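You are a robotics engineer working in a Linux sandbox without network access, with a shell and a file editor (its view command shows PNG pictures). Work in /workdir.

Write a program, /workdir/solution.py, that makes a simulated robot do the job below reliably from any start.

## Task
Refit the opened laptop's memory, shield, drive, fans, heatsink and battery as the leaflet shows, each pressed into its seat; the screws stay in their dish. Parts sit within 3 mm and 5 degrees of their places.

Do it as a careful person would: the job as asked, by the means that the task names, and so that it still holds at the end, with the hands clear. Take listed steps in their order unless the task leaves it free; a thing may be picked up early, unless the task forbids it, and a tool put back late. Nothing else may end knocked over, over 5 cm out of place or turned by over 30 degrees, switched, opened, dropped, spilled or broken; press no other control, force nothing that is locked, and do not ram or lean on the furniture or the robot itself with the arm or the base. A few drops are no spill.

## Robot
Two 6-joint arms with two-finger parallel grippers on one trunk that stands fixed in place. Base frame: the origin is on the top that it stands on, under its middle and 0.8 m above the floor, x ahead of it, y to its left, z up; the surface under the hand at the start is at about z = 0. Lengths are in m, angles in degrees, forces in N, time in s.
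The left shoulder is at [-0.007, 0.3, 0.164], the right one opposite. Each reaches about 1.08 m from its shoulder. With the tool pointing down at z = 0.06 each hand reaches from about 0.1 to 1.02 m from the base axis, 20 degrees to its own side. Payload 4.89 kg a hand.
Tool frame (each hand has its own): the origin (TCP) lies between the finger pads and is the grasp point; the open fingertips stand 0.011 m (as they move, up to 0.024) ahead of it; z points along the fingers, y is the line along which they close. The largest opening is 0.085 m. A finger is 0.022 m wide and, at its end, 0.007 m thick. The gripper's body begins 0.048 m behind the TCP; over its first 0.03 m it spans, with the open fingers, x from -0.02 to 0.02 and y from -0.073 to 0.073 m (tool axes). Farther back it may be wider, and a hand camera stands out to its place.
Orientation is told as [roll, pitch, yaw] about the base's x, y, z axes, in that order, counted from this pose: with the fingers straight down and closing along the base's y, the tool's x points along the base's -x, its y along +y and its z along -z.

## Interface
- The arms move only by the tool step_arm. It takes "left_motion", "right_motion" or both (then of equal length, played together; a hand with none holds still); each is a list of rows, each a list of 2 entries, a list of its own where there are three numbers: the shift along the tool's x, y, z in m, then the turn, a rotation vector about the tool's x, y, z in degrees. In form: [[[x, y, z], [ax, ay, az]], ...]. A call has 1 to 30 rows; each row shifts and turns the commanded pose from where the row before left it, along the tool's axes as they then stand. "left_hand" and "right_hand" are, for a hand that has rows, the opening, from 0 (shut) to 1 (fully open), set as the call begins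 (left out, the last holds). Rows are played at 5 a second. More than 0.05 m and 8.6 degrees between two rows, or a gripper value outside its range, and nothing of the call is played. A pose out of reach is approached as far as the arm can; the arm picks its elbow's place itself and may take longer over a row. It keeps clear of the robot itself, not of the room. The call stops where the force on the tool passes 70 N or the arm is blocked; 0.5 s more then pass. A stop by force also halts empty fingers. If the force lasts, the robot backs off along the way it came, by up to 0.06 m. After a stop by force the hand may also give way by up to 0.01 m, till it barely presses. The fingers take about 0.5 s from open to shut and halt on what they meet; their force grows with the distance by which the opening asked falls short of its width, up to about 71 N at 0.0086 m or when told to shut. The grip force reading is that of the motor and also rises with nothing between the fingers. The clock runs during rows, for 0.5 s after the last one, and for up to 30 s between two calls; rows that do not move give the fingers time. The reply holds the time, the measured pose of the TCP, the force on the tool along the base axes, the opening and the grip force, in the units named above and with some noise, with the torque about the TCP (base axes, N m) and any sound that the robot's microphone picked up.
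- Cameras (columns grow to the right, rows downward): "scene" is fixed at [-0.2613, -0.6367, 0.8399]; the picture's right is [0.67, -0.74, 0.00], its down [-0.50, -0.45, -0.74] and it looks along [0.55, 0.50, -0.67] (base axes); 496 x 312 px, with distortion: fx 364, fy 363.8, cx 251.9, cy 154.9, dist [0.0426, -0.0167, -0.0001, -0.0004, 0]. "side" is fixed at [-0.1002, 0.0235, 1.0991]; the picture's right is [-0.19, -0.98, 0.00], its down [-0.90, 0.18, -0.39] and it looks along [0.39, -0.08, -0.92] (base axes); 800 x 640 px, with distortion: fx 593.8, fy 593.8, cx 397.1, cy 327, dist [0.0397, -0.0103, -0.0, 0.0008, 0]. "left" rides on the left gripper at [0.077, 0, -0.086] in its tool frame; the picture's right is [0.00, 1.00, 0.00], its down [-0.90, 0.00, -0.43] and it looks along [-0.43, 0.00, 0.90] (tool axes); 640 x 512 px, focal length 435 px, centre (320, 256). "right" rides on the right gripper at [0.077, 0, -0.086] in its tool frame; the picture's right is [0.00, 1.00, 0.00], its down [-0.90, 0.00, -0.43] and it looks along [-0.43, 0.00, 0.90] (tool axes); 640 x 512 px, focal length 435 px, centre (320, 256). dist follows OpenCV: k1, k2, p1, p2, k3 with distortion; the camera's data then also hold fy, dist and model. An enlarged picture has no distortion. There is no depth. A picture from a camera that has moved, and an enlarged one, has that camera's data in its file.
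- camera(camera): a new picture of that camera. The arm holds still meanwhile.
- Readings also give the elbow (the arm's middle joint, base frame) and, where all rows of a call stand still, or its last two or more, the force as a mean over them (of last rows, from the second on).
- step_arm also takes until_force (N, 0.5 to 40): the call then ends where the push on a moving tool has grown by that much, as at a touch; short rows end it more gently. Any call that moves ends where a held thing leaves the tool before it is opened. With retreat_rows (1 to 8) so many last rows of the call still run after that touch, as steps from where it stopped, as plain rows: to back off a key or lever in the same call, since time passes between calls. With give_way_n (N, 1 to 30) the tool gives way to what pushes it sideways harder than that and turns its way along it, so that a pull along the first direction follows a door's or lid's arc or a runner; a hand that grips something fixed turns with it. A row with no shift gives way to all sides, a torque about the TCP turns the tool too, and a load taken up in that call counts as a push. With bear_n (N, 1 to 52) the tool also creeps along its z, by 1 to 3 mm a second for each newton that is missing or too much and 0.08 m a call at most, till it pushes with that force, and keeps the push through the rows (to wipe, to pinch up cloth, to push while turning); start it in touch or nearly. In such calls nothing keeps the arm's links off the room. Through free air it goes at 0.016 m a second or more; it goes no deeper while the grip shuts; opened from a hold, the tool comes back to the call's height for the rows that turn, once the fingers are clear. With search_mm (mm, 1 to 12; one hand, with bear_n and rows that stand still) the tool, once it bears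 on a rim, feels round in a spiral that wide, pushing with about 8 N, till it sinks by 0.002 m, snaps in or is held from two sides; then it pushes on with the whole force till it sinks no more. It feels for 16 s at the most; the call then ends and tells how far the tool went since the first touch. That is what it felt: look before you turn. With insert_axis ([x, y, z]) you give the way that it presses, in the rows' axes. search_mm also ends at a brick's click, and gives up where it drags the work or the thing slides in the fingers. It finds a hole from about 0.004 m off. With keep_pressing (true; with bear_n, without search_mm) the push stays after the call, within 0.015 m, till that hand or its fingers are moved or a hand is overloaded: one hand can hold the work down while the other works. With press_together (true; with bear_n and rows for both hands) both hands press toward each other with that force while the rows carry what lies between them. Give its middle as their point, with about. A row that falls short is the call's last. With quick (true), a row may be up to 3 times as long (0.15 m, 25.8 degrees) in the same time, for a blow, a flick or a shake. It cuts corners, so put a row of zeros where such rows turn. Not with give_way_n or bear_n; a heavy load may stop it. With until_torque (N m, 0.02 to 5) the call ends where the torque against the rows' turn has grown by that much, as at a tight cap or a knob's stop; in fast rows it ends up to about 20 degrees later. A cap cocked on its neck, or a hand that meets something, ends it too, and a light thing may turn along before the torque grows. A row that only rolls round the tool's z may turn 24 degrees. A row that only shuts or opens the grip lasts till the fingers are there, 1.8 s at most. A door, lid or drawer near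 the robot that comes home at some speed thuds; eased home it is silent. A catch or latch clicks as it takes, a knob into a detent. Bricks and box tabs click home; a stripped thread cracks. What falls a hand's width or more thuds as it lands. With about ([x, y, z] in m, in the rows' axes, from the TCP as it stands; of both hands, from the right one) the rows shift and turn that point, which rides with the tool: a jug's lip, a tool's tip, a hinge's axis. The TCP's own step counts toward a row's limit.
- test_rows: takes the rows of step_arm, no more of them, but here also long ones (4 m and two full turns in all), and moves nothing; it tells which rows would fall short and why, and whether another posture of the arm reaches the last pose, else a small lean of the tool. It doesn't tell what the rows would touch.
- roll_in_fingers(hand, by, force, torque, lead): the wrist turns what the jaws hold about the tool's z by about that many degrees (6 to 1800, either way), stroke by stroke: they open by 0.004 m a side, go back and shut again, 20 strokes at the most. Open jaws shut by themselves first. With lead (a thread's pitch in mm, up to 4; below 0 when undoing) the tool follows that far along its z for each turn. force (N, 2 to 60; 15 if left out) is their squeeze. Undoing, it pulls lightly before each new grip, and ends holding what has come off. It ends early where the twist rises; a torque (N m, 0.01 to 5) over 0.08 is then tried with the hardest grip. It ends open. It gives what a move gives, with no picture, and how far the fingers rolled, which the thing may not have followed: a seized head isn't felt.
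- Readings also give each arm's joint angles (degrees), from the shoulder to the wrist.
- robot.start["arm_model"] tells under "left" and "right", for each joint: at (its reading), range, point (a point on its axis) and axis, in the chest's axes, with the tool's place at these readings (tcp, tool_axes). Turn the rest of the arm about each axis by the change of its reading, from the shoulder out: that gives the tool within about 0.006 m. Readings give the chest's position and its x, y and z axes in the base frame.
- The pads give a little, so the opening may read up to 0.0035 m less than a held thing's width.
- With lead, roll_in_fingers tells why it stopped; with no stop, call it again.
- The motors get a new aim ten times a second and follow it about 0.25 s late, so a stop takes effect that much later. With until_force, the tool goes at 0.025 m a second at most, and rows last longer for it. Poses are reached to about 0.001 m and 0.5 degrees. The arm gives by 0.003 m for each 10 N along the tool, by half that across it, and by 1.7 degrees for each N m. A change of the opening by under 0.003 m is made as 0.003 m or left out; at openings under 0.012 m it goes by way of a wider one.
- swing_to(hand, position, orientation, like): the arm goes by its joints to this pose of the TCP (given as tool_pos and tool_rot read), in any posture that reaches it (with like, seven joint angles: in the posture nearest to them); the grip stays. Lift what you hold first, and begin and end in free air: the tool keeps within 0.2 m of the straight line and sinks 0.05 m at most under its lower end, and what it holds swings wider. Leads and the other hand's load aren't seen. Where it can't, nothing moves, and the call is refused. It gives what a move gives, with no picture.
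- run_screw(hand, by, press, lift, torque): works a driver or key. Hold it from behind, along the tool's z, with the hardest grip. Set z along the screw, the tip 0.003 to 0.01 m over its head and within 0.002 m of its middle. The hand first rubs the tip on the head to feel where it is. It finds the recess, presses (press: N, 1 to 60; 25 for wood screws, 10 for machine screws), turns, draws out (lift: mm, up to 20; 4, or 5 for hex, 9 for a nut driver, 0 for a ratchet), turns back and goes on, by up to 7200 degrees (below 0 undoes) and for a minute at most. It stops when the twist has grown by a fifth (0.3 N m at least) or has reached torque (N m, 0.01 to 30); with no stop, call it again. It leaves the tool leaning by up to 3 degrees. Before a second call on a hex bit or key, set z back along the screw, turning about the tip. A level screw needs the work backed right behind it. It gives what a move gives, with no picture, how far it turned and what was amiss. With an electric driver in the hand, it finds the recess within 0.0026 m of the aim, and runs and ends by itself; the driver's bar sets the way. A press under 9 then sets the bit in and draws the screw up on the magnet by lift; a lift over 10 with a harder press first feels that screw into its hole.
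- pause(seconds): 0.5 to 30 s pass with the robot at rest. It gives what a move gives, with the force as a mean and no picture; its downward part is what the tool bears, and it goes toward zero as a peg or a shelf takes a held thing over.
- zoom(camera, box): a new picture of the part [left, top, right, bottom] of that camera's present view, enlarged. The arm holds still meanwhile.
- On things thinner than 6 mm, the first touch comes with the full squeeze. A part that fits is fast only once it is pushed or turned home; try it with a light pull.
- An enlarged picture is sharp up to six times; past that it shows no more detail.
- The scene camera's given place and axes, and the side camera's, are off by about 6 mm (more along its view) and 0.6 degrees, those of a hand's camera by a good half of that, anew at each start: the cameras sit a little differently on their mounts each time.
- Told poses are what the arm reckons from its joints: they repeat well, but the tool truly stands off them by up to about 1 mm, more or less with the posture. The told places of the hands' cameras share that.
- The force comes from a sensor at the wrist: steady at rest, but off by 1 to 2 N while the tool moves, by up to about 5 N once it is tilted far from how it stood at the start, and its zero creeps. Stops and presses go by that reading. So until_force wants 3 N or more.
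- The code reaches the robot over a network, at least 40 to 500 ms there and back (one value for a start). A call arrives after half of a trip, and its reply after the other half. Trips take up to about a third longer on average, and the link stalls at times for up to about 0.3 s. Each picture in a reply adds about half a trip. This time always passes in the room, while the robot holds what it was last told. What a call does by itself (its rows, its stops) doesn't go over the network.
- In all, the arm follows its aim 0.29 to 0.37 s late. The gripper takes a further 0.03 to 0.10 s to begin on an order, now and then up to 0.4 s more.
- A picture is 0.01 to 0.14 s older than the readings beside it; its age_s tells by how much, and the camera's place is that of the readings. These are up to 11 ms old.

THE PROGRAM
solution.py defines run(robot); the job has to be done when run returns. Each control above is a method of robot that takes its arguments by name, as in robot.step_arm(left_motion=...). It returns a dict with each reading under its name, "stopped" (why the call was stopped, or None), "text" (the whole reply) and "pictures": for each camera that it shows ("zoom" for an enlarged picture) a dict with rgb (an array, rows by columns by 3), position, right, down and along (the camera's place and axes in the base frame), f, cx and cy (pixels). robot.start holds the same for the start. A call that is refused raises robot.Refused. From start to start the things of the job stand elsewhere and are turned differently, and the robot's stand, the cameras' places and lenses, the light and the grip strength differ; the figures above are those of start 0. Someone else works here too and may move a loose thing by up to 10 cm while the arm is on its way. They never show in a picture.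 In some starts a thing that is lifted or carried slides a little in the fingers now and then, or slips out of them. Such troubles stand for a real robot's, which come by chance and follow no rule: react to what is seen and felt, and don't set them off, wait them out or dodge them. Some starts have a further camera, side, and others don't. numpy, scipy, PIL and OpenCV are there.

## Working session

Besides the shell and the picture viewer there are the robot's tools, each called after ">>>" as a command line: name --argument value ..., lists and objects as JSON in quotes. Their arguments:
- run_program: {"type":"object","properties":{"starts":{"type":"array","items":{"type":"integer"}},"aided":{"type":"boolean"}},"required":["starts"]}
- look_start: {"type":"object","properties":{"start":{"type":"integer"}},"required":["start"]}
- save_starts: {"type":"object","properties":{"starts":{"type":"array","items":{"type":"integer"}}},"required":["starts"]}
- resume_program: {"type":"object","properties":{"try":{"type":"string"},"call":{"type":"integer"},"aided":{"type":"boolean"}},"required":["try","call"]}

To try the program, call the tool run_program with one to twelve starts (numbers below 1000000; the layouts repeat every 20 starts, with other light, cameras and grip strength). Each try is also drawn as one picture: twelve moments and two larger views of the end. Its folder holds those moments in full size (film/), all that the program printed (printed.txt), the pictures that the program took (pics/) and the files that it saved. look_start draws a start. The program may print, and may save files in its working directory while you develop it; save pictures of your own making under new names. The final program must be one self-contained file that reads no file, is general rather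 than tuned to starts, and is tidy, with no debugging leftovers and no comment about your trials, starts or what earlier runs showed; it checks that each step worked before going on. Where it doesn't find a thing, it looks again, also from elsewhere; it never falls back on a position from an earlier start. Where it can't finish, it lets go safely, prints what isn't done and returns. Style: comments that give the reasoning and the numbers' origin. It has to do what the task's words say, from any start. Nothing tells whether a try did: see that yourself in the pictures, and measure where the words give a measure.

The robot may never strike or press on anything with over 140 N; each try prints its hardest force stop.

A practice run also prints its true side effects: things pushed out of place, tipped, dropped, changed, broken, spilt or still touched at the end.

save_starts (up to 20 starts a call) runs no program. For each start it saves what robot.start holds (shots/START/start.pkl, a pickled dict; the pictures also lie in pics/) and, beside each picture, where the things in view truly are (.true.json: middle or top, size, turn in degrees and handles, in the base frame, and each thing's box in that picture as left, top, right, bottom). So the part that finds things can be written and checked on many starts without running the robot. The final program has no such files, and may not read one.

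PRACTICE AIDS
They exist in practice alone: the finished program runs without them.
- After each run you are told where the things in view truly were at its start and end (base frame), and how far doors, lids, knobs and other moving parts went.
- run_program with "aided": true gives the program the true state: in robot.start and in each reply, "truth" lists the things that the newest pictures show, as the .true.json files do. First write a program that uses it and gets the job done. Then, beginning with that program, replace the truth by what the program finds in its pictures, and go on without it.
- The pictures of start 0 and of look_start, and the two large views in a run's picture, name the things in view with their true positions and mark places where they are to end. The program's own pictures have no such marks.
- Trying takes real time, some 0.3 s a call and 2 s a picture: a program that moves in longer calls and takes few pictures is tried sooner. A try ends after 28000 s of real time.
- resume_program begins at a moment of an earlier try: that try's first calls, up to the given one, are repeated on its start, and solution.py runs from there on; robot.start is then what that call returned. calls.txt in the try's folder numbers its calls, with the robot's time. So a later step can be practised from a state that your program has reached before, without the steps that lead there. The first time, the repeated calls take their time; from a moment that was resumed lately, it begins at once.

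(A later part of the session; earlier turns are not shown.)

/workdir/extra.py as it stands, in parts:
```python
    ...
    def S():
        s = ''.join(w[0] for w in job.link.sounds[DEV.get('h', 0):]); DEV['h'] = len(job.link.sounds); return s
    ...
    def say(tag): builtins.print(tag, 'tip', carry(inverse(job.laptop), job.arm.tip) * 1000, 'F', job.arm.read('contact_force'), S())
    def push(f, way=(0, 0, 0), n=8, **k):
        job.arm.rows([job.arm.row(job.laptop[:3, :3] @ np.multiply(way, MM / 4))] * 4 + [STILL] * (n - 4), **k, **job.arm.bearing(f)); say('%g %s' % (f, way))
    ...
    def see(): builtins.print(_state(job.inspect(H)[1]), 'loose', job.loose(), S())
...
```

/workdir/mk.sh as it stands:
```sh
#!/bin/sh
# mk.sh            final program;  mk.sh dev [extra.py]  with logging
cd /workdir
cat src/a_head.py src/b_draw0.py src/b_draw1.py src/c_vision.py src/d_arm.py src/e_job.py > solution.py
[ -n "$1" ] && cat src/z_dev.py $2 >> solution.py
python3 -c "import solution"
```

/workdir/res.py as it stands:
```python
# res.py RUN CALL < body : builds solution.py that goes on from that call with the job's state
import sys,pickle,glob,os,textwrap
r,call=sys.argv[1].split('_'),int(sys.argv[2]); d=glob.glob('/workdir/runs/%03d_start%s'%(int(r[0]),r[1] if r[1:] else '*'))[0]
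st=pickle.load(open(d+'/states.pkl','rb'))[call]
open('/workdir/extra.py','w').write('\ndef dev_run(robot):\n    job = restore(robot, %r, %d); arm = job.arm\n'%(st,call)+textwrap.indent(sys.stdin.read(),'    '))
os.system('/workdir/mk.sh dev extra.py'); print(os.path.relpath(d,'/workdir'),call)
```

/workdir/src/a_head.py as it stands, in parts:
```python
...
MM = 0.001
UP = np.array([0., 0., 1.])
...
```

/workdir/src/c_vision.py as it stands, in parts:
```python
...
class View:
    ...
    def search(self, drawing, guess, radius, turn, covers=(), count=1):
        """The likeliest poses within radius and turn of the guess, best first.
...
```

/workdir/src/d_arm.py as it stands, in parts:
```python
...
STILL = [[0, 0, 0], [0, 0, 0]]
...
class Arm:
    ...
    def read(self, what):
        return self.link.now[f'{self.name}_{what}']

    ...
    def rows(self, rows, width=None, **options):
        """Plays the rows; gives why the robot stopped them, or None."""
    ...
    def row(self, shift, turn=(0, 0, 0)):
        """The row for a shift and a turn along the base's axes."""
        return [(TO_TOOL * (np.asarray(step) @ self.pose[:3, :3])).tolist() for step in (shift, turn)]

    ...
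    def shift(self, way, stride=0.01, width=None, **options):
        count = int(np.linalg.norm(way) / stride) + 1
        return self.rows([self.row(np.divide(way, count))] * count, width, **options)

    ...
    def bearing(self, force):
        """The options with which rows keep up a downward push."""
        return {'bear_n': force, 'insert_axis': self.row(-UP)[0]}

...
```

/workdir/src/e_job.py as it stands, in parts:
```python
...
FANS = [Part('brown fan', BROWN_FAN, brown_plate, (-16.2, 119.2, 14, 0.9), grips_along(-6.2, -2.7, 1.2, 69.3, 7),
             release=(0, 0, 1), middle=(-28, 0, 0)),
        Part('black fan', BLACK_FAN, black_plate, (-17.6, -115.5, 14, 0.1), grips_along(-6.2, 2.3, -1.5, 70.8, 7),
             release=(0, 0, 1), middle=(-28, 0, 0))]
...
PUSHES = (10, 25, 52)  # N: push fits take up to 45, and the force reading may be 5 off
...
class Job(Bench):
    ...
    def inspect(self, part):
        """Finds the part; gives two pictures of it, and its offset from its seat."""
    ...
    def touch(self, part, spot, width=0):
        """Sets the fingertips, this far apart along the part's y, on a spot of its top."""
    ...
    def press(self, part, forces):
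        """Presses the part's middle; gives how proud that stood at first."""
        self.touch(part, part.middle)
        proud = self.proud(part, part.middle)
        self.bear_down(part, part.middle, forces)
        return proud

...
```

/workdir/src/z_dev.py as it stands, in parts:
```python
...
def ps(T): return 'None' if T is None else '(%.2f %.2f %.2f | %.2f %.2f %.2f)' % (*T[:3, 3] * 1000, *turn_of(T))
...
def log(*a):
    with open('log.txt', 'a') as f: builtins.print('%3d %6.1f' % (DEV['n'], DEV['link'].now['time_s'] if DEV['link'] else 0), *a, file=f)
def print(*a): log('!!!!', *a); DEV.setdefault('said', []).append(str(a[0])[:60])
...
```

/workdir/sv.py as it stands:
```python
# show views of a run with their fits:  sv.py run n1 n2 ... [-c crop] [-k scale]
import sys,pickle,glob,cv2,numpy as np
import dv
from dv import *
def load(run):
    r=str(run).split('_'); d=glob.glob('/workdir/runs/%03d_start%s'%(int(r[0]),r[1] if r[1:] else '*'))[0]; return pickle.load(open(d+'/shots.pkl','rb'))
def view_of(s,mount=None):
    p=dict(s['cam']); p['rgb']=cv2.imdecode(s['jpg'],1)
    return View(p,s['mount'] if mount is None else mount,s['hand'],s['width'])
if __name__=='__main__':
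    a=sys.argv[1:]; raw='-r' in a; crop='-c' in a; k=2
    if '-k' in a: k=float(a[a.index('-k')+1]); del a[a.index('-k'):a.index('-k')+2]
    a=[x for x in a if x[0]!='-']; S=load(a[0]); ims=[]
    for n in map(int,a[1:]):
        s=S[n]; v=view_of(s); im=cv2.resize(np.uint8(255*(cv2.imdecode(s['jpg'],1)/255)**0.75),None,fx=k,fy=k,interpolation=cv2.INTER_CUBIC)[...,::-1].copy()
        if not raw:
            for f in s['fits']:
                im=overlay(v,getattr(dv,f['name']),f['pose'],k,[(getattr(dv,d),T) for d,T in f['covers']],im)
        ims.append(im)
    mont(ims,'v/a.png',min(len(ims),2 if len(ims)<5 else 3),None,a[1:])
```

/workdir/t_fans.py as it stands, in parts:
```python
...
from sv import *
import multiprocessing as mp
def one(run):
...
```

```bash
cd /workdir && sed -i 's/^import multiprocessing as mp/import multiprocessing as mp, types\nFANS=[types.SimpleNamespace(drawing=BROWN_FAN,seat=level((-.0162,.1192,.014),0.9)),types.SimpleNamespace(drawing=BLACK_FAN,seat=level((-.0176,-.1155,.014),0.1))]/; s/Pool(6)/Pool(2)/' t_fans.py && time OMP_NUM_THREADS=1 python3 t_fans.py 103_0 103_5 103_12 103_4 98_44 | cut -c1-150
```

```text
== 103_0
 209 (-0.1 -0.5 -0.1) (-0.3 -0.1 -0.2) [y-0.43 Lx1.0 z5.8 Rx-0.9 z0.4 p-0.8]  1 pick place bl pick place <= full
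 231 (-0.1 -0.4 -0.8) (-0.4 -0.1 -0.3) [y-0.70 Lx-1.0 z4.7 Rx-0.3 z0.5 p-0.2]  1  <= rub L 8
 247 (-0.2 -0.5 -0.8) (-0.3  0.1 -0.3) [y0.23 Lx0.7 z1.3 Rx-0.3 z0.4 p0.1]  1  <= rub L search
 265 (-0.1 -0.5 -0.8) (-0.3 -0.1 -0.9) [y0.44 Lx1.0 z0.9 Rx0.8 z5.2 p0.0]  1  <= long0.0
 303 (-0.2 -0.7 -0.8) (-0.3  0.2 -0.9) [y0.07 Lx-0.9 z2.9 Rx1.1 z4.7 p0.5]  1  <= rub R 8
 335 (-0.1 -0.5 -0.7) (-0.3 -0.0 -0.6) [y-0.12 Lx-1.0 z3.6 Rx0.0 z0.3 p-0.2]  1  <= rub R search
 350 (-0.2 -0.5 -0.8) (-0.3  0.0 -0.6) [y0.27 Lx-0.8 z3.0 Rx-0.3 z0.3 p-0.1]  1  <= rub L 8
 367 (-0.3 -0.7 -0.8) (-0.3  0.2 -1.3) [y0.41 Lx-0.7 z1.0 Rx2.1 z5.6 p-0.1]  1  <= long-0.4
 396 (-0.3 -0.5 -0.8) (-0.4 -0.0 -1.3) [y-0.51 Lx-1.5 z3.8 Rx0.6 z0.5 p0.2]  1  <= rub R search
 412 (-0.3 -0.4 -0.8) (-0.4  0.0 -1.5) [y-0.21 Lx-1.5 z3.5 Rx0.7 z4.2 p0.6]  2  <= rub L 8
 428 (-0.3 -0.2 -0.6) (-0.4 -0.1 -1.5) [y-0.21 Lx-0.4 z0.8 Rx0.2 z4.3 p0.7]  2  <= rub L search <= fans s 1
 444 (-0.1 -0.5 -0.6) (-0.4  0.1 -1.5) [y-0.12 Lx-1.3 z3.3 Rx0.3 z4.1 p0.4]  1 br
 464 (-0.1 -0.5 -0.6) (-0.6  0.1 -1.7) [y1.03 Lx-0.5 z1.0 Rx-0.6 z5.1 p-0.1]  1  <= long0.3
 502 (-0.1 -0.6 -0.9) (-0.6  0.0 -1.7) [y0.29 Lx-0.2 z2.8 Rx-1.0 z4.7 p-0.6]  2  <= rub R 8
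 530 (-0.0 -0.5 -0.8) (-0.4 -0.0 -1.4) [y-0.22 Lx-0.8 z3.5 Rx-0.3 z0.4 p0.1]  3  <= rub R search
 542 (-0.1 -0.6 -0.7) (-0.3  0.4 -0.9) [y0.42 Lx0.3 z1.2 Rx-0.2 z0.6 p0.2]  3  <= rub L 8 <= fans ss 1
 564 (-0.2 -0.5 -0.7) (-0.3  0.0 -0.7) [y0.28 Lx-0.3 z3.1 Rx-0.2 z0.3 p-0.0]  1 br bl
 582 (-0.4 -0.3 -0.2) (-0.3  0.1 -1.4) [y0.59 Lx-0.4 z0.8 Rx1.5 z5.2 p0.2]  2  <= long-0.4 p
 613 (-0.4 -0.4 -0.4) (-0.3  0.2 -1.7) [y-0.21 Lx-1.2 z3.6 Rx1.0 z0.2 p-0.1]  3  <= rub R search
 625 (-0.4 -0.5 -0.5) (-0.2  0.5 -1.8) [y-0.02 Lx-1.2 z2.8 Rx0.5 z0.6 p-0.2]  3  <= rub L 8
 774 (-0.1 -0.6 -0.4) (-0.4  0.0 -1.7) [y-0.35 Lx-1.7 z3.1 Rx0.0 z-1.0 p-0.3]  1 br bl he5 br bl <= FAST False ssspspspsps
 794 (-0.1 -0.4 -0.4) (-0.2  0.0 -1.0) [y0.51 Lx-0.4 z0.8 Rx3.2 z5.3 p0.0]  1  <= long0.3
 826 (-0.2 -0.7 -0.4) (-0.2  0.4 -1.9) [y-0.25 Lx-1.2 z2.9 Rx0.8 z0.6 p-0.1]  2  <= rub R search
 944 (-0.2 -0.5 -0.5) (-0.3 -0.1 -1.6) [y-0.36 Lx-0.2 z-0.1 Rx-0.1 z-0.9 p-0.1]  0 bl he5 br bl he5 <= FAST True sspspsps
== 103_5
 209 (-0.1 -0.4 -0.4) (-0.3 -0.1  0.1) [y-0.07 Lx0.4 z1.9 Rx-0.4 z-0.1 p0.3]  1 pick place bl pick place <= full
 227 (-0.1 -0.4 -0.3) (-0.9 -0.0 -1.1) [y0.07 Lx-0.5 z3.0 Rx1.8 z4.7 p-0.0]  1  <= long0.0
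 243 (-0.1 -0.4 -0.5) (-0.9 -0.1 -1.1) [y0.08 Lx0.6 z1.0 Rx-0.7 z3.9 p0.9]  1  <= rub L 8
 272 (-0.1 -0.3 -0.4) (-0.7 -0.2 -0.5) [y-0.46 Lx-0.0 z1.8 Rx-0.4 z0.1 p0.0]  1  <= rub R search
 291 (-0.1 -0.5 -0.5) (-0.4 -0.1 -1.0) [y0.07 Lx0.6 z0.9 Rx-0.2 z4.3 p1.2]  1  <= long-0.4 ps
 321 (-0.5 -0.6 -0.2) (-0.5  0.0 -1.0) [y-0.50 Lx-1.6 z2.6 Rx1.0 z0.1 p0.2]  2  <= rub R 8 <= fans s 1
 341 (-0.1 -0.4 -0.2) (-0.4 -0.1 -1.1) [y-0.54 Lx-1.0 z2.3 Rx0.9 z0.2 p0.5]  1 br bl
 358 (-0.1 -0.5 -0.4) (-0.4 -0.2 -2.1) [y-0.09 Lx-0.5 z1.8 Rx1.3 z4.7 p-0.6]  1  <= long-0.4
 389 (-0.1 -0.5 -0.5) (-0.5 -0.1 -1.8) [y-0.53 Lx-0.1 z2.0 Rx0.1 z0.1 p0.1]  2  <= rub R search <= fans ps 2
 412 (-0.2 -0.7 -0.5) (-0.5 -0.1 -1.7) [y-0.49 Lx-0.8 z3.4 Rx0.2 z0.1 p-0.1]  2 br bl
 429 (-0.1 -0.5 -0.3) (-0.4 -0.1 -2.2) [y0.13 Lx-0.0 z1.7 Rx1.2 z4.9 p-0.4]  2  <= long0.3 ps
 463 (-0.1 -0.5 -0.4) (-0.3 -0.3 -2.2) [y-0.46 Lx-0.9 z3.6 Rx0.0 z4.4 p-0.9]  2  <= rub R 8
 475 (-0.2 -0.4 -0.2) (-0.4 -0.2 -2.0) [y0.20 Lx-1.1 z2.6 Rx0.1 z4.9 p-0.0]  2  <= rub L search
 505 (-0.2 -0.6 -0.3) (-0.4  0.1 -1.4) [y-0.45 Lx-0.5 z1.8 Rx0.5 z-0.0 p0.3]  3  <= rub R 8
 632 ( 0.0 -0.4 -0.2) (-0.4 -0.2 -1.3) [y-0.39 Lx-0.1 z0.2 Rx-0.3 z-1.2 p0.1]  1 br bl he5 br bl <= FAST False ssspspspspp <= trouble the fingers
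 648 (-0.0 -0.5 -0.1) (-0.4 -0.1 -1.3) [y-0.36 Lx-0.1 z0.1 Rx-0.3 z-1.2 p0.2]  1  <= trouble the fingers
 663 (-0.1 -0.5 -0.2) (-0.4 -0.1 -1.3) [y-0.35 Lx-0.1 z0.1 Rx-0.3 z-1.2 p0.3]  1 
== 103_12
 171 (-0.2 -0.3  0.6) (-0.4 -0.3 -0.9) [y-0.09 Lx1.4 z6.2 Rx-1.3 z0.1 p-0.7]  1 pick place bl pick place <= full
 183 (-0.3 -0.5 -0.8) (-0.4 -0.2 -1.1) [y0.28 Lx-1.3 z3.9 Rx-6.9 z4.1 p-1.6]  2  <= rub L search <= fans s 1
 196 (-0.1 -0.3 -1.0) (-0.4 -0.3 -0.8) [y0.25 Lx-0.3 z3.2 Rx-7.2 z3.3 p-2.7]  1 br
 213 (-0.6 -0.5 -0.6) (-0.3 -0.3 -1.1) [y-0.52 Lx-0.6 z4.5 Rx-0.3 z0.1 p-0.4]  1  <= long0.0
 231 (-0.7 -0.8 -0.6) (-0.5 -0.1 -1.0) [y-0.74 Lx-0.3 z2.6 Rx-0.3 z0.1 p0.3]  1  <= rub L 8
 248 (-0.6 -0.7 -0.6) (-0.4 -0.1 -1.7) [y-0.62 Lx-1.2 z4.0 Rx0.6 z0.1 p-0.2]  1  <= long-0.4
 261 (-0.2 -0.5 -0.7) (-0.4 -0.2 -1.4) [y-0.56 Lx-0.5 z2.0 Rx0.2 z-0.0 p-0.0]  1  <= rub L search
 278 (-0.0 -0.3 -0.1) (-0.4 -0.2 -1.2) [y0.42 Lx-0.6 z1.8 Rx0.8 z4.9 p0.2]  1  <= long0.3 ps
 296 (-0.2 -0.5 -0.9) (-0.4 -0.1 -1.3) [y0.45 Lx-0.5 z1.3 Rx0.4 z5.0 p0.4]  1  <= rub R 8
 308 (-0.1 -0.5 -0.9) (-0.4 -0.2 -1.1) [y-0.35 Lx-0.6 z3.6 Rx-0.5 z0.1 p0.1]  1  <= rub R search
 320 (-0.1 -0.4 -1.0) (-0.4 -0.2 -1.1) [y-0.19 Lx-0.1 z1.8 Rx-0.8 z0.1 p0.2]  1  <= rub L 8
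 340 (-0.4 -0.7 -0.8) (-0.4  0.2 -0.3) [y0.34 Lx-0.6 z1.9 Rx0.1 z0.1 p0.3]  2  <= long0.0 psp
 411 ( 0.0 -0.4 -1.5) (-0.3 -0.1 -0.2) [y-0.09 Lx-0.2 z0.7 Rx-0.0 z-1.1 p-0.1]  0 he5 br bl he5 br <= FAST True spsspsps
== 103_4
 200 (-0.2 -0.7 -0.3) (-0.3 -0.0 -0.0) [y-0.42 Lx0.3 z3.2 Rx-0.6 z0.4 p0.1]  2 pick place bl pick place <= full p
 216 (-0.1 -0.5 -0.8) (-0.4 -0.0 -0.0) [y-0.68 Lx-1.1 z4.3 Rx-0.2 z0.3 p0.0]  2  <= rub L 8
 228 (-0.3 -0.4 -0.6) (-0.3  0.0 -0.1) [y0.39 Lx0.7 z1.4 Rx-0.5 z0.6 p0.2]  2  <= rub L search <= fans s 1
 242 (-0.1 -0.3 -0.6) (-0.3 -0.1 -0.1) [y0.28 Lx0.6 z1.5 Rx-0.5 z0.4 p-0.0]  1 br
 258 (-0.2 -0.5 -0.5) (-0.8  0.3 -0.8) [y0.85 Lx-0.7 z1.5 Rx0.4 z5.2 p0.1]  1  <= long-0.4
 292 ( 0.1 -1.0 -1.3) (-0.9  0.3 -0.7) [y0.15 Lx0.1 z1.0 Rx0.2 z4.6 p0.7]  2  <= rub R 8
 324 ( 0.1 -0.9 -1.5) (-0.6  0.1 -0.4) [y-0.33 Lx-0.7 z3.1 Rx-0.0 z0.4 p0.2]  2  <= rub R search
 336 ( 0.0 -1.1 -1.7) (-0.7  0.3 -0.2) [y0.38 Lx-0.3 z1.3 Rx-0.1 z0.4 p0.3]  2  <= rub L 8 <= fans s 1
 349 (-0.1 -0.4 -1.5) (-0.7  0.2 -0.2) [y0.29 Lx-0.6 z1.5 Rx-0.1 z0.5 p-0.2]  1 br
 367 (-0.4 -1.0 -2.3) (-0.2  0.1 -0.8) [y1.09 Lx-0.2 z0.8 Rx0.3 z5.1 p0.3]  2  <= long0.3 p
 395 (-0.2 -0.8 -1.8) (-0.2  0.0 -0.5) [y-0.35 Lx-0.2 z1.4 Rx0.2 z0.5 p0.1]  2  <= rub R search <= fans s 1
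 407 (-0.1 -0.4 -1.9) (-0.2  0.0 -0.3) [y0.07 Lx0.0 z1.5 Rx0.1 z0.3 p0.2]  1 br
 425 (-0.2 -0.5 -2.3) (-0.2  0.1 -0.3) [y0.34 Lx0.8 z1.5 Rx-0.6 z0.3 p0.3]  2  <= long0.0 p <= fans s 1
 438 (-0.1 -0.4 -2.2) (-0.3  0.1 -0.5) [y0.31 Lx0.6 z1.4 Rx-0.6 z0.5 p-0.0]  1 br
 455 (-0.1 -0.4 -2.3) (-0.2 -0.1 -0.8) [y0.85 Lx-0.4 z0.9 Rx0.0 z5.2 p0.1]  1  <= long0.0
 485 (-0.2 -0.6 -2.0) (-0.2  0.1 -0.1) [y0.23 Lx0.0 z1.6 Rx0.0 z0.4 p0.0]  3  <= rub R 8
 529 (-0.0 -0.4 -1.7) (-0.3  0.0 -0.1) [y-0.02 Lx0.1 z0.1 Rx-0.1 z-0.6 p-0.0]  0 br bl he5 br <= FAST True sssps
== 98_44
 360 (-0.4 -0.3 -0.5) (-0.3 -0.1  0.3) [y-0.39 Lx0.1 z3.6 Rx-0.3 z0.4 p0.1]  2 pick place bl pick place
 427 (-0.0 -0.4 -1.0) (-0.2  0.1 -1.0) [y-0.60 Lx-0.5 z4.4 Rx-0.5 z0.5 p0.0]  1 br he5 br bl he5
 447 (-0.5 -0.3 -0.8) (-0.6 -0.2 -1.7) [y0.26 Lx-0.1 z3.0 Rx-0.1 z5.0 p0.1]  2 shuffle
 467 (-0.4 -0.4 -0.8) (-0.8 -0.0 -1.7) [y-0.26 Lx-0.8 z3.6 Rx-0.0 z0.5 p0.2]  2 shuffle
 646 (-0.0 -0.6 -0.7) (-0.3  0.0 -1.6) [y-0.51 Lx-0.3 z-0.3 Rx-0.2 z-0.9 p0.0]  1 br bl me dr sh
 658 (-0.1 -0.5 -0.8) (-0.3 -0.1 -1.7) [y-0.55 Lx-0.2 z-0.2 Rx-0.1 z-1.0 p0.2]  1 shuffle
 820 ( 0.0 -0.4 -0.8) (-0.4 -0.1 -1.5) [y-0.38 Lx0.0 z-0.1 Rx-0.1 z-1.0 p-0.0]  1 br bl me dr sh
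 832 (-0.0 -0.4 -0.8) (-0.3 -0.2 -1.5) [y-0.41 Lx0.1 z-0.0 Rx-0.1 z-1.0 p0.1]  1 shuffle
 987 (-0.0 -0.3 -0.8) (-0.3 -0.2 -1.8) [y-0.47 Lx-0.1 z0.1 Rx-0.4 z-1.0 p-0.0]  1 br bl me dr sh
1002 (-0.0 -0.4 -0.8) (-0.3 -0.1 -1.6) [y-0.39 Lx-0.1 z-0.0 Rx-0.3 z-1.0 p0.1]  1 shuffle
1038 (-0.1 -0.4 -0.9) (-0.1  0.1 -1.7) [y-0.05 Lx0.2 z0.2 Rx-0.1 z-0.9 p0.1]  0 he5 br bl
real	0m14.893s
user	0m26.394s
sys	0m0.276s
```

```bash
cd /workdir && cat > t_full.py <<'EOF'
import sys,re,glob
for d in sorted(sum((glob.glob('/workdir/runs/%03d_start*'%int(r)) for r in sys.argv[1:]),[])):
    try: L=open(d+'/log.txt').read().split('\n')
    except FileNotFoundError: continue
    on=False
    for l in L:
        if '>> place heatsink' in l: on=True; offs=[]; dn=[]
        elif on and ' offset heatsink' in l: offs.append(re.search(r'\((.*?)\)',l)[1]); dn=[]; held=re.search(r'held \((.*?)\)',l)[1]
        elif on and 'until_force' in l: dn.append(re.search(r'tip \[(.*?)\]',l)[1].split()[2]+('T' if 'stopped' in l else ''))
        elif on and '!!!!' in l: on=False
        elif on and 'HSTATE' in l:
            on=False; x,y,z,_,rx,ry,rz=offs[-1].split(); x,y,z,rx,ry,rz=map(float,(x,y,z,rx,ry,rz))
            import numpy as np
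            Lx=x-165*np.radians(rz); Lz=z+165*np.radians(rx)
            print(d[-11:].replace('_start','_').ljust(8),len(offs),'Lx %.1f y %.2f Lz %.1f roll %.1f pitch %.1f yaw %.2f'%(Lx,y,Lz,rx,ry,rz),dn,l.split('HSTATE')[1][:45])
EOF
python3 t_full.py 94 97 98 103
```

```text
098_40   4 Lx -7.6 y 1.35 Lz 9.3 roll -2.5 pitch -0.1 yaw 0.15 ['21.44']  [y-0.39 Lx-0.1 z3.4 Rx-0.2 z0.4 p0.1] loose 
098_41   3 Lx -7.1 y 0.90 Lz 9.8 roll -2.4 pitch -0.4 yaw 0.10 ['21.33']  [y0.90 Lx-1.6 z2.5 Rx-0.3 z5.0 p-0.0] loose 
098_42   3 Lx -6.8 y 0.36 Lz 8.0 roll -2.8 pitch 0.1 yaw -0.12 ['21.24']  [y-0.84 Lx1.0 z6.0 Rx-1.1 z4.2 p-1.4] loose 
098_43   4 Lx -6.6 y 0.41 Lz 8.8 roll -2.7 pitch -0.1 yaw -0.12 ['21.14']  [y-0.41 Lx-0.4 z3.9 Rx-0.2 z0.4 p-0.1] loose
098_44   4 Lx -7.3 y 1.46 Lz 10.0 roll -2.3 pitch 0.0 yaw 0.02 ['19.05']  [y-0.39 Lx0.1 z3.6 Rx-0.3 z0.4 p0.1] loose 2
098_45   5 Lx -6.6 y 1.05 Lz 11.7 roll -2.2 pitch -0.2 yaw -0.17 ['19.33']  [y-0.10 Lx0.3 z4.5 Rx-1.3 z4.5 p-1.5] loose 
098_46   3 Lx -7.5 y 0.36 Lz 7.6 roll -2.9 pitch -0.1 yaw 0.05 ['21.54']  [y-0.20 Lx0.1 z4.3 Rx-0.5 z0.7 p-0.5] loose 
098_47   4 Lx -6.2 y 0.55 Lz 8.3 roll -2.7 pitch 0.1 yaw -0.17 ['22.46']  [y-0.38 Lx-0.8 z4.2 Rx0.3 z0.4 p-0.2] loose 
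098_49   3 Lx -7.9 y 0.79 Lz 8.5 roll -2.6 pitch -0.4 yaw 0.16 ['20.95']  [y-0.44 Lx0.1 z4.1 Rx-0.2 z-0.1 p0.2] loose 
098_52   3 Lx -6.9 y 1.06 Lz 9.9 roll -2.5 pitch 0.3 yaw -0.05 ['18.94']  [y-0.09 Lx0.5 z4.6 Rx-0.5 z0.4 p-0.6] loose 
/103_0   5 Lx -6.8 y 1.15 Lz 9.5 roll -2.5 pitch -0.1 yaw -0.10 ['21.25']  [y-0.43 Lx1.0 z5.8 Rx-0.9 z0.4 p-0.8] loose 
/103_1   8 Lx -6.6 y 0.97 Lz 8.7 roll -2.6 pitch 0.0 yaw -0.13 ['20.24']  [y-0.42 Lx-0.8 z4.1 Rx0.4 z0.1 p-0.2] loose 
103_12   3 Lx -6.7 y 1.20 Lz 9.0 roll -2.6 pitch -0.2 yaw -0.05 ['20.45']  [y-0.09 Lx1.4 z6.2 Rx-1.3 z0.1 p-0.7] loose 
103_14   4 Lx -6.8 y 1.49 Lz 8.9 roll -2.6 pitch -0.2 yaw 0.03 ['20.65']  [y0.44 Lx-4.2 z2.1 Rx0.5 z5.3 p0.3] loose 1 
/103_2   4 Lx -6.2 y 1.15 Lz 8.2 roll -2.7 pitch -0.0 yaw -0.28 ['20.46']  [y0.64 Lx-1.6 z1.9 Rx0.1 z5.4 p0.2] loose 1 
/103_3   3 Lx -7.0 y 1.05 Lz 10.1 roll -2.5 pitch -0.4 yaw -0.03 ['20.56']  [y0.25 Lx0.4 z1.6 Rx-0.2 z0.6 p-0.0] loose 1
/103_4   7 Lx -5.9 y 1.12 Lz 9.2 roll -2.5 pitch -0.1 yaw -0.21 ['18.14']  [y-0.42 Lx0.3 z3.2 Rx-0.6 z0.4 p0.1] loose 2
/103_5   3 Lx -6.9 y 1.38 Lz 7.9 roll -2.6 pitch 0.2 yaw -0.01 ['19.66']  [y-0.07 Lx0.4 z1.9 Rx-0.4 z-0.1 p0.3] loose 
/103_7   3 Lx -7.3 y 1.04 Lz 7.8 roll -2.8 pitch -0.2 yaw 0.07 ['21.06']  [y0.86 Lx-1.6 z2.4 Rx-1.1 z5.4 p0.1] loose 1
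/103_9   3 Lx -6.3 y 0.92 Lz 9.5 roll -2.5 pitch -0.1 yaw -0.15 ['20.86']  [y-0.26 Lx0.9 z4.9 Rx-0.7 z5.7 p-0.6] loose 
/103_9   3 Lx -7.2 y 0.79 Lz 9.6 roll -2.3 pitch -0.1 yaw 0.03 ['21.56']  [y0.20 Lx-3.1 z3.4 Rx-0.6 z6.2 p-0.8] loose 
```

```bash
cd /workdir && cat >> hx.txt <<'EOF'
K = FANS[1]
def fan(f=K):
    job.places[f] = job.laptop @ job.seated[f]
    builtins.print(f.name, 'now', ps(job.inspect(f)[1]), S())
def twist(f, by, force, spot=(-8, 0, 0), width=0.05):
    job.places[f] = job.laptop @ job.seated[f]
    job.touch(f, np.multiply(spot, MM), width); a = job.arm; push(force, n=5)
    a.rows([a.row((0, 0, 0), UP * np.sign(by))] * abs(by) + [STILL] * 2, **a.bearing(force)); say('twisted'); builtins.print(a.read('torque'), a.read('tool_rot'))
    a.shift(UP * 0.03, 0.005)
EOF
(cat hx.txt; cat <<'EOF'
twist(K, 4, 5); fan()
twist(K, 4, 10); fan()
see()
job.press(H, PUSHES); say('H'); job.press(K, PUSHES[:1]); say('K'); see()
EOF
) | python3 res.py 98_44 523
```

```text
runs/098_start44 523
```

>>> resume_program --try "runs/098_start44" --call 523 --aided true

```text
start 44: the program ran to its end; ended at 1286 s after 56 calls; force stops 0; side effects: none; picture: runs/107_start44/film.png
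truly, at the start (base frame, m): memory module middle [0.235, 0.12, 0.016], turned -90.0 degrees; memory shield middle [0.17, 0.12, 0.013], turned -90.0 degrees; teal ssd middle [0.203, 0.025, 0.016], turned 0.0 degrees; brown cooling fan middle [0.191, 0.317, 0.018], turned -90.0 degrees; black cooling fan middle [0.195, 0.227, 0.018], turned -90.0 degrees; heatsink middle [0.342, 0.181, 0.016], turned -90.0 degrees; laptop battery middle [0.474, -0.43, 0.005], turned -90.0 degrees; red antenna lead middle [0.362, -0.503, 0.045], turned to 150.0 degrees (shut 0.0, open 150.0); laptop leaflet middle [0.58, -0.044, 0.133], turned -90.0 degrees; bit magnetiser middle [0.435, -0.021, 0.01], turned -90.0 degrees; red screwdriver middle [0.33, -0.062, 0.007], turned 98.0 degrees; usb board ribbon cable middle [0.331, -0.38, 0.009], turned to -0.0 degrees (shut 0.0, open 50.0); white antenna lead middle [0.271, -0.104, 0.005], turned to 0.0 degrees (shut 0.0, open 150.0); laptop parts rest middle [0.265, 0.175, 0.008], turned -90.0 degrees; sensor ribbon cable middle [0.327, -0.35, 0.01], turned to -0.0 degrees (shut 0.0, open 50.0); steel tweezers middle [0.323, -0.537, 0.005], turned -90.0 degrees
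truly, at the end (base frame, m): memory shield middle [0.224, -0.269, 0.012], turned -90.0 degrees; teal ssd middle [0.189, -0.303, 0.012], turned -90.0 degrees; brown cooling fan middle [0.271, -0.182, 0.011], turned -90.0 degrees; black cooling fan middle [0.274, -0.407, 0.011], turned -92.0 degrees; heatsink middle [0.262, -0.3, 0.011], turned -90.0 degrees; laptop battery middle [0.474, -0.43, 0.005], turned -90.0 degrees; opened laptop middle [0.298, -0.3, 0.012], turned -90.0 degrees; keyboard connector latch middle [0.314, -0.314, 0.012], turned to -0.0 degrees (shut 0.0, open 90.0); blue precision screwdriver middle [0.152, -0.287, 0.011], turned 1.0 degrees; backlight connector latch middle [0.315, -0.339, 0.012], turned to -0.0 degrees (shut 0.0, open 90.0); laptop lid middle [0.299, -0.3, 0.003], turned to -0.0 degrees (shut 0.0, open 135.0); sensor connector latch middle [0.315, -0.35, 0.012], turned to -0.0 degrees (shut 0.0, open 90.0); touchpad connector latch middle [0.314, -0.276, 0.012], turned to -0.0 degrees (shut 0.0, open 90.0); backlight ribbon cable middle [0.326, -0.339, 0.01], turned to -0.0 degrees (shut 0.0, open 50.0); usb board connector latch middle [0.314, -0.379, 0.012], turned to -0.0 degrees (shut 0.0, open 90.0); sensor ribbon cable middle [0.327, -0.35, 0.01], turned to 0.0 degrees (shut 0.0, open 50.0)
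truly, parts that move: red antenna lead turns from 0 (shut) to 150 (open) degrees: 150 at the start, 150 to 150 on the way, 150 at the end; usb board ribbon cable turns from 0 (shut) to 50 (open) degrees: -0 at the start, -0 to -0 on the way, -0 at the end; white antenna lead turns from 0 (shut) to 150 (open) degrees: 0 at the start, 0 to 0 on the way, 0 at the end; sensor ribbon cable turns from 0 (shut) to 50 (open) degrees: -0 at the start, -0 to -0 on the way, 0 at the end; right fan wheel turns from 0 (shut) to 360 (open) degrees: -0.2 at the start, -0.3 to -0.2 on the way, -0.2 at the end; keyboard connector latch turns from 0 (shut) to 90 (open) degrees: -0 at the start, -0 to -0 on the way, -0 at the end; laptop lid turns from 0 (shut) to 135 (open) degrees: -0 at the start, -0 to -0 on the way, -0 at the end; keyboard ribbon cable turns from 0 (shut) to 50 (open) degrees: -0 at the start, -0 to -0 on the way, -0 at the end
5 (0, 0, 0) tip [ -25.25 -116.11   13.86] F [0.7, 1.2, 4.7] 
twisted tip [ -25.25 -116.54   13.86] F [2.0, 1.2, 4.6] 
[0.02, 0.12, -0.07] [0.0, -0.1, 4.1]
black fan now (-0.08 -0.03 0.11 | -1.19 0.32 -1.72) 
10 (0, 0, 0) tip [ -26.4  -115.08   14.16] F [-0.7, 2.0, 9.8] 
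twisted tip [ -25.42 -115.06   14.06] F [1.9, 0.1, 10.1] 
[0.03, 0.02, -0.18] [-0.1, 0.0, 3.8]
black fan now (-0.12 -0.08 0.09 | -1.02 0.17 -1.71) 
[y-0.36 Lx-0.2 z-0.3 Rx0.2 z-0.8 p-0.0] loose 1 
H tip [-26.47   5.15  43.99] F [1.1, 0.6, 0.2] spp
K tip [ -45.77 -114.3    43.95] F [0.6, -0.1, 1.3] s
[y-0.40 Lx0.1 z-0.1 Rx0.2 z-1.1 p-0.0] loose 1 
real 167 s; 0 troubles; ssssspsppssspspps 5 seated
```

```bash
cd /workdir && (cat hx.txt; cat <<'EOF'
twist(K, 6, 25); fan()
twist(K, 8, 40); fan()
see()
job.press(H, PUSHES); say('H'); job.press(K, PUSHES[:1]); say('K'); see()
EOF
) | python3 res.py 98_44 523
```

```text
runs/098_start44 523
```

>>> resume_program --try "runs/098_start44" --call 523 --aided true

```text
start 44: the program ran to its end; ended at 1291 s after 57 calls; force stops 0; side effects: none; picture: runs/108_start44/film.png
truly, at the start (base frame, m): memory module middle [0.235, 0.12, 0.016], turned -90.0 degrees; memory shield middle [0.17, 0.12, 0.013], turned -90.0 degrees; teal ssd middle [0.203, 0.025, 0.016], turned 0.0 degrees; brown cooling fan middle [0.191, 0.317, 0.018], turned -90.0 degrees; black cooling fan middle [0.195, 0.227, 0.018], turned -90.0 degrees; heatsink middle [0.342, 0.181, 0.016], turned -90.0 degrees; laptop battery middle [0.474, -0.43, 0.005], turned -90.0 degrees; red antenna lead middle [0.362, -0.503, 0.045], turned to 150.0 degrees (shut 0.0, open 150.0); laptop leaflet middle [0.58, -0.044, 0.133], turned -90.0 degrees; bit magnetiser middle [0.435, -0.021, 0.01], turned -90.0 degrees; red screwdriver middle [0.33, -0.062, 0.007], turned 98.0 degrees; usb board ribbon cable middle [0.331, -0.38, 0.009], turned to -0.0 degrees (shut 0.0, open 50.0); white antenna lead middle [0.271, -0.104, 0.005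], turned to 0.0 degrees (shut 0.0, open 150.0); laptop parts rest middle [0.265, 0.175, 0.008], turned -90.0 degrees; sensor ribbon cable middle [0.327, -0.35, 0.01], turned to -0.0 degrees (shut 0.0, open 50.0); steel tweezers middle [0.323, -0.537, 0.005], turned -90.0 degrees
truly, at the end (base frame, m): memory shield middle [0.224, -0.269, 0.012], turned -90.0 degrees; teal ssd middle [0.189, -0.303, 0.012], turned -90.0 degrees; brown cooling fan middle [0.271, -0.182, 0.011], turned -90.0 degrees; black cooling fan middle [0.274, -0.407, 0.011], turned -92.0 degrees; heatsink middle [0.262, -0.3, 0.011], turned -90.0 degrees; laptop battery middle [0.474, -0.43, 0.005], turned -90.0 degrees; opened laptop middle [0.298, -0.3, 0.012], turned -90.0 degrees; keyboard connector latch middle [0.314, -0.314, 0.012], turned to -0.0 degrees (shut 0.0, open 90.0); blue precision screwdriver middle [0.152, -0.287, 0.011], turned 1.0 degrees; backlight connector latch middle [0.315, -0.339, 0.012], turned to -0.0 degrees (shut 0.0, open 90.0); laptop lid middle [0.299, -0.3, 0.003], turned to -0.0 degrees (shut 0.0, open 135.0); touchpad connector latch middle [0.314, -0.276, 0.012], turned to -0.0 degrees (shut 0.0, open 90.0); sensor connector latch middle [0.315, -0.35, 0.012], turned to -0.0 degrees (shut 0.0, open 90.0); backlight ribbon cable middle [0.326, -0.339, 0.01], turned to -0.0 degrees (shut 0.0, open 50.0); usb board connector latch middle [0.314, -0.379, 0.012], turned to -0.0 degrees (shut 0.0, open 90.0); sensor ribbon cable middle [0.327, -0.35, 0.01], turned to -0.0 degrees (shut 0.0, open 50.0)
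truly, parts that move: red antenna lead turns from 0 (shut) to 150 (open) degrees: 150 at the start, 150 to 150 on the way, 150 at the end; usb board ribbon cable turns from 0 (shut) to 50 (open) degrees: -0 at the start, -0 to -0 on the way, -0 at the end; white antenna lead turns from 0 (shut) to 150 (open) degrees: 0 at the start, 0 to 0 on the way, 0 at the end; sensor ribbon cable turns from 0 (shut) to 50 (open) degrees: -0 at the start, -0 to -0 on the way, -0 at the end; right fan wheel turns from 0 (shut) to 360 (open) degrees: -0.2 at the start, -0.3 to -0.2 on the way, -0.3 at the end; keyboard connector latch turns from 0 (shut) to 90 (open) degrees: -0 at the start, -0 to -0 on the way, -0 at the end; laptop lid turns from 0 (shut) to 135 (open) degrees: -0 at the start, -0 to -0 on the way, -0 at the end; keyboard ribbon cable turns from 0 (shut) to 50 (open) degrees: -0 at the start, -0 to -0 on the way, -0 at the end
25 (0, 0, 0) tip [ -25.35 -116.84   13.88] F [-1.1, 5.3, 25.5] 
twisted tip [ -23.63 -116.96   13.71] F [3.3, 4.1, 24.3] 
[0.34, 0.1, -0.3] [0.5, -0.2, 5.7]
black fan now (-0.06 0.01 0.17 | -1.14 0.63 -1.79) 
40 (0, 0, 0) tip [ -25.61 -116.99   13.69] F [-1.6, 5.6, 37.7] 
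twisted tip [ -23.19 -114.77   13.07] F [2.5, 9.4, 39.5] 
[0.73, 0.17, -0.53] [0.4, -0.4, 7.3]
black fan now (-0.04 0.02 0.16 | -1.17 0.70 -1.82) 
[y-0.28 Lx-1.2 z2.8 Rx0.6 z-0.9 p0.0] loose 1 
H tip [-26.42   5.23  43.81] F [1.1, 0.0, 0.0] spp
K tip [ -45.4  -113.82   43.61] F [1.1, 0.1, 0.1] s
[y-0.43 Lx-0.0 z-0.2 Rx0.4 z-0.9 p0.1] loose 1 
real 170 s; 0 troubles; ssssspsppssspspps 5 seated
```

```bash
cd /workdir && cat >> hx.txt <<'EOF'
def drag(f, spot, by, force):
    job.places[f] = job.laptop @ job.seated[f]
    job.touch(f, np.multiply(spot, MM)); say('touch'); push(force, n=5)
    way = np.cross(UP, spot); way = way / np.linalg.norm(way) * by / 2
    push(force, way, n=5); push(force, way, n=6)
    job.arm.shift(UP * 0.03, 0.005)
EOF
(cat hx.txt; cat <<'EOF'
drag(K, (-37, -6, 0), 6, 4); fan()
drag(K, (-37, -6, 0), 8, 10); fan()
twist(K, 8, 4, (-5, 0, 0), 0.064); fan()
EOF
) | python3 res.py 98_44 523
```

```text
runs/098_start44 523
```

>>> resume_program --try "runs/098_start44" --call 523 --aided true

```text
start 44: the program ran to its end; ended at 1204 s after 19 calls; force stops 0; side effects: none; picture: runs/109_start44/film.png
truly, at the start (base frame, m): memory module middle [0.235, 0.12, 0.016], turned -90.0 degrees; memory shield middle [0.17, 0.12, 0.013], turned -90.0 degrees; teal ssd middle [0.203, 0.025, 0.016], turned 0.0 degrees; brown cooling fan middle [0.191, 0.317, 0.018], turned -90.0 degrees; black cooling fan middle [0.195, 0.227, 0.018], turned -90.0 degrees; heatsink middle [0.342, 0.181, 0.016], turned -90.0 degrees; laptop battery middle [0.474, -0.43, 0.005], turned -90.0 degrees; red antenna lead middle [0.362, -0.503, 0.045], turned to 150.0 degrees (shut 0.0, open 150.0); laptop leaflet middle [0.58, -0.044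, 0.133], turned -90.0 degrees; bit magnetiser middle [0.435, -0.021, 0.01], turned -90.0 degrees; red screwdriver middle [0.33, -0.062, 0.007], turned 98.0 degrees; usb board ribbon cable middle [0.331, -0.38, 0.009], turned to -0.0 degrees (shut 0.0, open 50.0); white antenna lead middle [0.271, -0.104, 0.005], turned to 0.0 degrees (shut 0.0, open 150.0); laptop parts rest middle [0.265, 0.175, 0.008], turned -90.0 degrees; sensor ribbon cable middle [0.327, -0.35, 0.01], turned to -0.0 degrees (shut 0.0, open 50.0); steel tweezers middle [0.323, -0.537, 0.005], turned -90.0 degrees
truly, at the end (base frame, m): memory shield middle [0.224, -0.269, 0.012], turned -90.0 degrees; teal ssd middle [0.189, -0.303, 0.012], turned -90.0 degrees; brown cooling fan middle [0.271, -0.182, 0.011], turned -90.0 degrees; black cooling fan middle [0.274, -0.407, 0.011], turned -92.0 degrees; heatsink middle [0.262, -0.3, 0.011], turned -90.0 degrees; laptop battery middle [0.474, -0.43, 0.005], turned -90.0 degrees; right fan wheel middle [0.282, -0.414, 0.011], turned to -0.3 degrees (shut 0.0, open 360.0); usb board connector latch middle [0.314, -0.379, 0.012], turned to -0.0 degrees (shut 0.0, open 90.0); usb board ribbon cable middle [0.331, -0.38, 0.009], turned to -0.0 degrees (shut 0.0, open 50.0); sensor connector latch middle [0.315, -0.35, 0.012], turned to -0.0 degrees (shut 0.0, open 90.0); backlight connector latch middle [0.315, -0.339, 0.012], turned to -0.0 degrees (shut 0.0, open 90.0); sensor ribbon cable middle [0.327, -0.35, 0.01], turned to -0.0 degrees (shut 0.0, open 50.0); backlight ribbon cable middle [0.326, -0.339, 0.01], turned to -0.0 degrees (shut 0.0, open 50.0); keyboard connector latch middle [0.314, -0.314, 0.012], turned to -0.0 degrees (shut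 0.0, open 90.0); opened laptop middle [0.298, -0.3, 0.012], turned -90.0 degrees; red antenna lead middle [0.362, -0.503, 0.045], turned to 150.0 degrees (shut 0.0, open 150.0)
truly, parts that move: red antenna lead turns from 0 (shut) to 150 (open) degrees: 150 at the start, 150 to 150 on the way, 150 at the end; usb board ribbon cable turns from 0 (shut) to 50 (open) degrees: -0 at the start, -0 to -0 on the way, -0 at the end; white antenna lead turns from 0 (shut) to 150 (open) degrees: 0 at the start, 0 to 0 on the way, 0 at the end; sensor ribbon cable turns from 0 (shut) to 50 (open) degrees: -0 at the start, -0 to -0 on the way, -0 at the end; right fan wheel turns from 0 (shut) to 360 (open) degrees: -0.2 at the start, -0.3 to -0.2 on the way, -0.3 at the end; keyboard connector latch turns from 0 (shut) to 90 (open) degrees: -0 at the start, -0 to -0 on the way, -0 at the end; laptop lid turns from 0 (shut) to 135 (open) degrees: -0 at the start, -0 to -0 on the way, -0 at the end; keyboard ribbon cable turns from 0 (shut) to 50 (open) degrees: -0 at the start, -0 to -0 on the way, -0 at the end
touch tip [ -55.11 -121.74   13.91] F [0.7, 0.3, 1.8] 
4 (0, 0, 0) tip [ -55.15 -121.74   13.91] F [0.8, 0.7, 3.4] 
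4 [ 0.48 -2.96  0.  ] tip [ -54.45 -124.04   13.81] F [-0.3, 2.1, 4.1] 
4 [ 0.48 -2.96  0.  ] tip [ -53.56 -126.7    13.81] F [-0.6, 2.6, 3.6] 
black fan now (-0.07 -0.00 0.17 | -1.19 0.47 -1.80) 
ath>.Short: the left hand fell short

During handling of the above exception, another exception occurred:

<run_path>.Short: the left hand fell short

real 49 s; 0 troubles; ssssspsppsssp 5 seated
```

```bash
cd /workdir && ls runs/097_start*/ | head -14; ls *.py *.txt | tr '\n' ' '; for r in 090 092 094 097; do f=$(ls -d runs/${r}_start*/ | head -1); echo "== $r"; grep -h CYCLE runs/${r}_start*/log.txt | cut -c12-110 | awk '{$1="";print}' | grep -i full | head -40; done
```

```text
runs/097_start0/:
calls.txt
film
film.png
log.txt
pics
printed.txt
shots.pkl
solution.py
states.pkl

runs/097_start1/:
calls.txt
film
ba.py drops.py dv.py e1.py e10.py e11.py e12.py e13.py e14.py e2.py e3.py e4.py e5.py e6.py e7.py e8.py e9.py ed.py ev.py exp.py extra.py first.txt fs.py fy.py goon.py hm.py hs.py hx.txt log.txt mem.txt mk1.py mk2.py mk3.py mont.py mv.py old_dev.py olib.py or2.py ortho.py pth.py rb.py res.py rf.py rf1.py rf2.py rf3.py rf4.py rf5.py rk.py rm.py rubs.txt solution.py st_land.py sv.py sweep.txt t1.py t2.py t3.py t4.py t5.py t6.py t7.py t8.py t_fans.py t_foot.py t_full.py t_sh.py t_share.py t_spot.py t_stick.py t_stick2.py t_stick3.py tab.py xlib.py zm.py zs.txt == 090
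== 092
== 094
 full [y-0.53 Lx1.2 z3.2 Rx-1.0 z0.4 p-0.3] L t2.9 d(-1.3 3) F-0>(0 -0 -0) [y-0.57 Lx1.1 z3.
 full [y-0.14 Lx1.7 z4.6 Rx-1.0 z0.3 p-0.5] L t4.2 d(-1.8 3) F1>(-0 -1 1) [y-0.12 Lx1.6 z4.5
 full [y-0.83 Lx3.3 z3.9 Rx-2.1 z4.2 p-0.9] R t5.5 d(1.9 3) F1>(-0 0 0) [y-0.82 Lx3.3 z3.8 R
 full [y0.52 Lx-4.2 z2.2 Rx0.3 z5.3 p0.1] R t6.0 d(-1.5 -3) F1>(0 1 1) [y0.47 Lx-4.3 z2.4 Rx
 full [y-0.44 Lx1.3 z3.8 Rx-0.8 z0.4 p-0.1] L t3.9 d(-1.4 3) F2>(0 -0 1) [y-0.45 Lx1.3 z3.6
 full ps [y0.48 Lx-0.0 z1.6 Rx0.9 z4.8 p1.1] R t5.3 d(-2.1 -3) F2>(0 0 1) [y0.12 Lx0.5 z0.9 R
 full [y-0.52 Lx0.7 z3.8 Rx-0.9 z0.8 p-0.5] L t2.8 d(-0.3 3) F0>(-0 -0 -0) [y-0.58 Lx0.8 z3.
 full [y0.02 Lx1.1 z4.7 Rx-1.4 z4.7 p-1.4] R t5.8 d(0.7 -3) F2>(0 -1 1) [y0.02 Lx1.2 z4.7 Rx
== 097
 full z14.3 F[-1.7, 6.3, 3.1] [y-0.18 Lx-0.1 z1.2 Rx-0.4 z0.6 p0.1] loose 1
 full z13.8 F[-1.2, -0.1, 4.0] [y0.04 Lx5.0 z6.4 Rx-0.2 z4.7 p0.3] loose 1
 full p z12.0 F[-1.0, 0.9, 0.0] s [y-1.13 Lx4.1 z2.8 Rx0.0 z0.0 p0.1] loose 1
 full p z12.6 F[0.5, -0.7, -0.2] [y-0.40 Lx-0.8 z3.4 Rx0.3 z0.4 p0.1] loose 2
 full p z13.1 F[1.6, 1.3, 4.8] s [y-0.83 Lx10.8 z6.8 Rx-17.5 z7.5 p-1.2] loose 1
 full p z15.2 F[-0.9, -0.2, 4.9] [y-0.83 Lx5.4 z1.7 Rx-1.4 z5.1 p-0.8] loose 2
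 full z12.4 F[-0.1, 0.3, 2.5] [y-0.59 Lx-0.5 z2.9 Rx-0.1 z0.6 p0.0] loose 1
 full z12.2 F[-1.0, 0.6, 3.1] [y-0.44 Lx-0.7 z3.4 Rx0.1 z0.4 p0.0] loose 1
 full p z12.3 F[-1.4, 3.1, 0.4] [y0.20 Lx0.4 z1.6 Rx-0.2 z0.7 p0.2] loose 2
```

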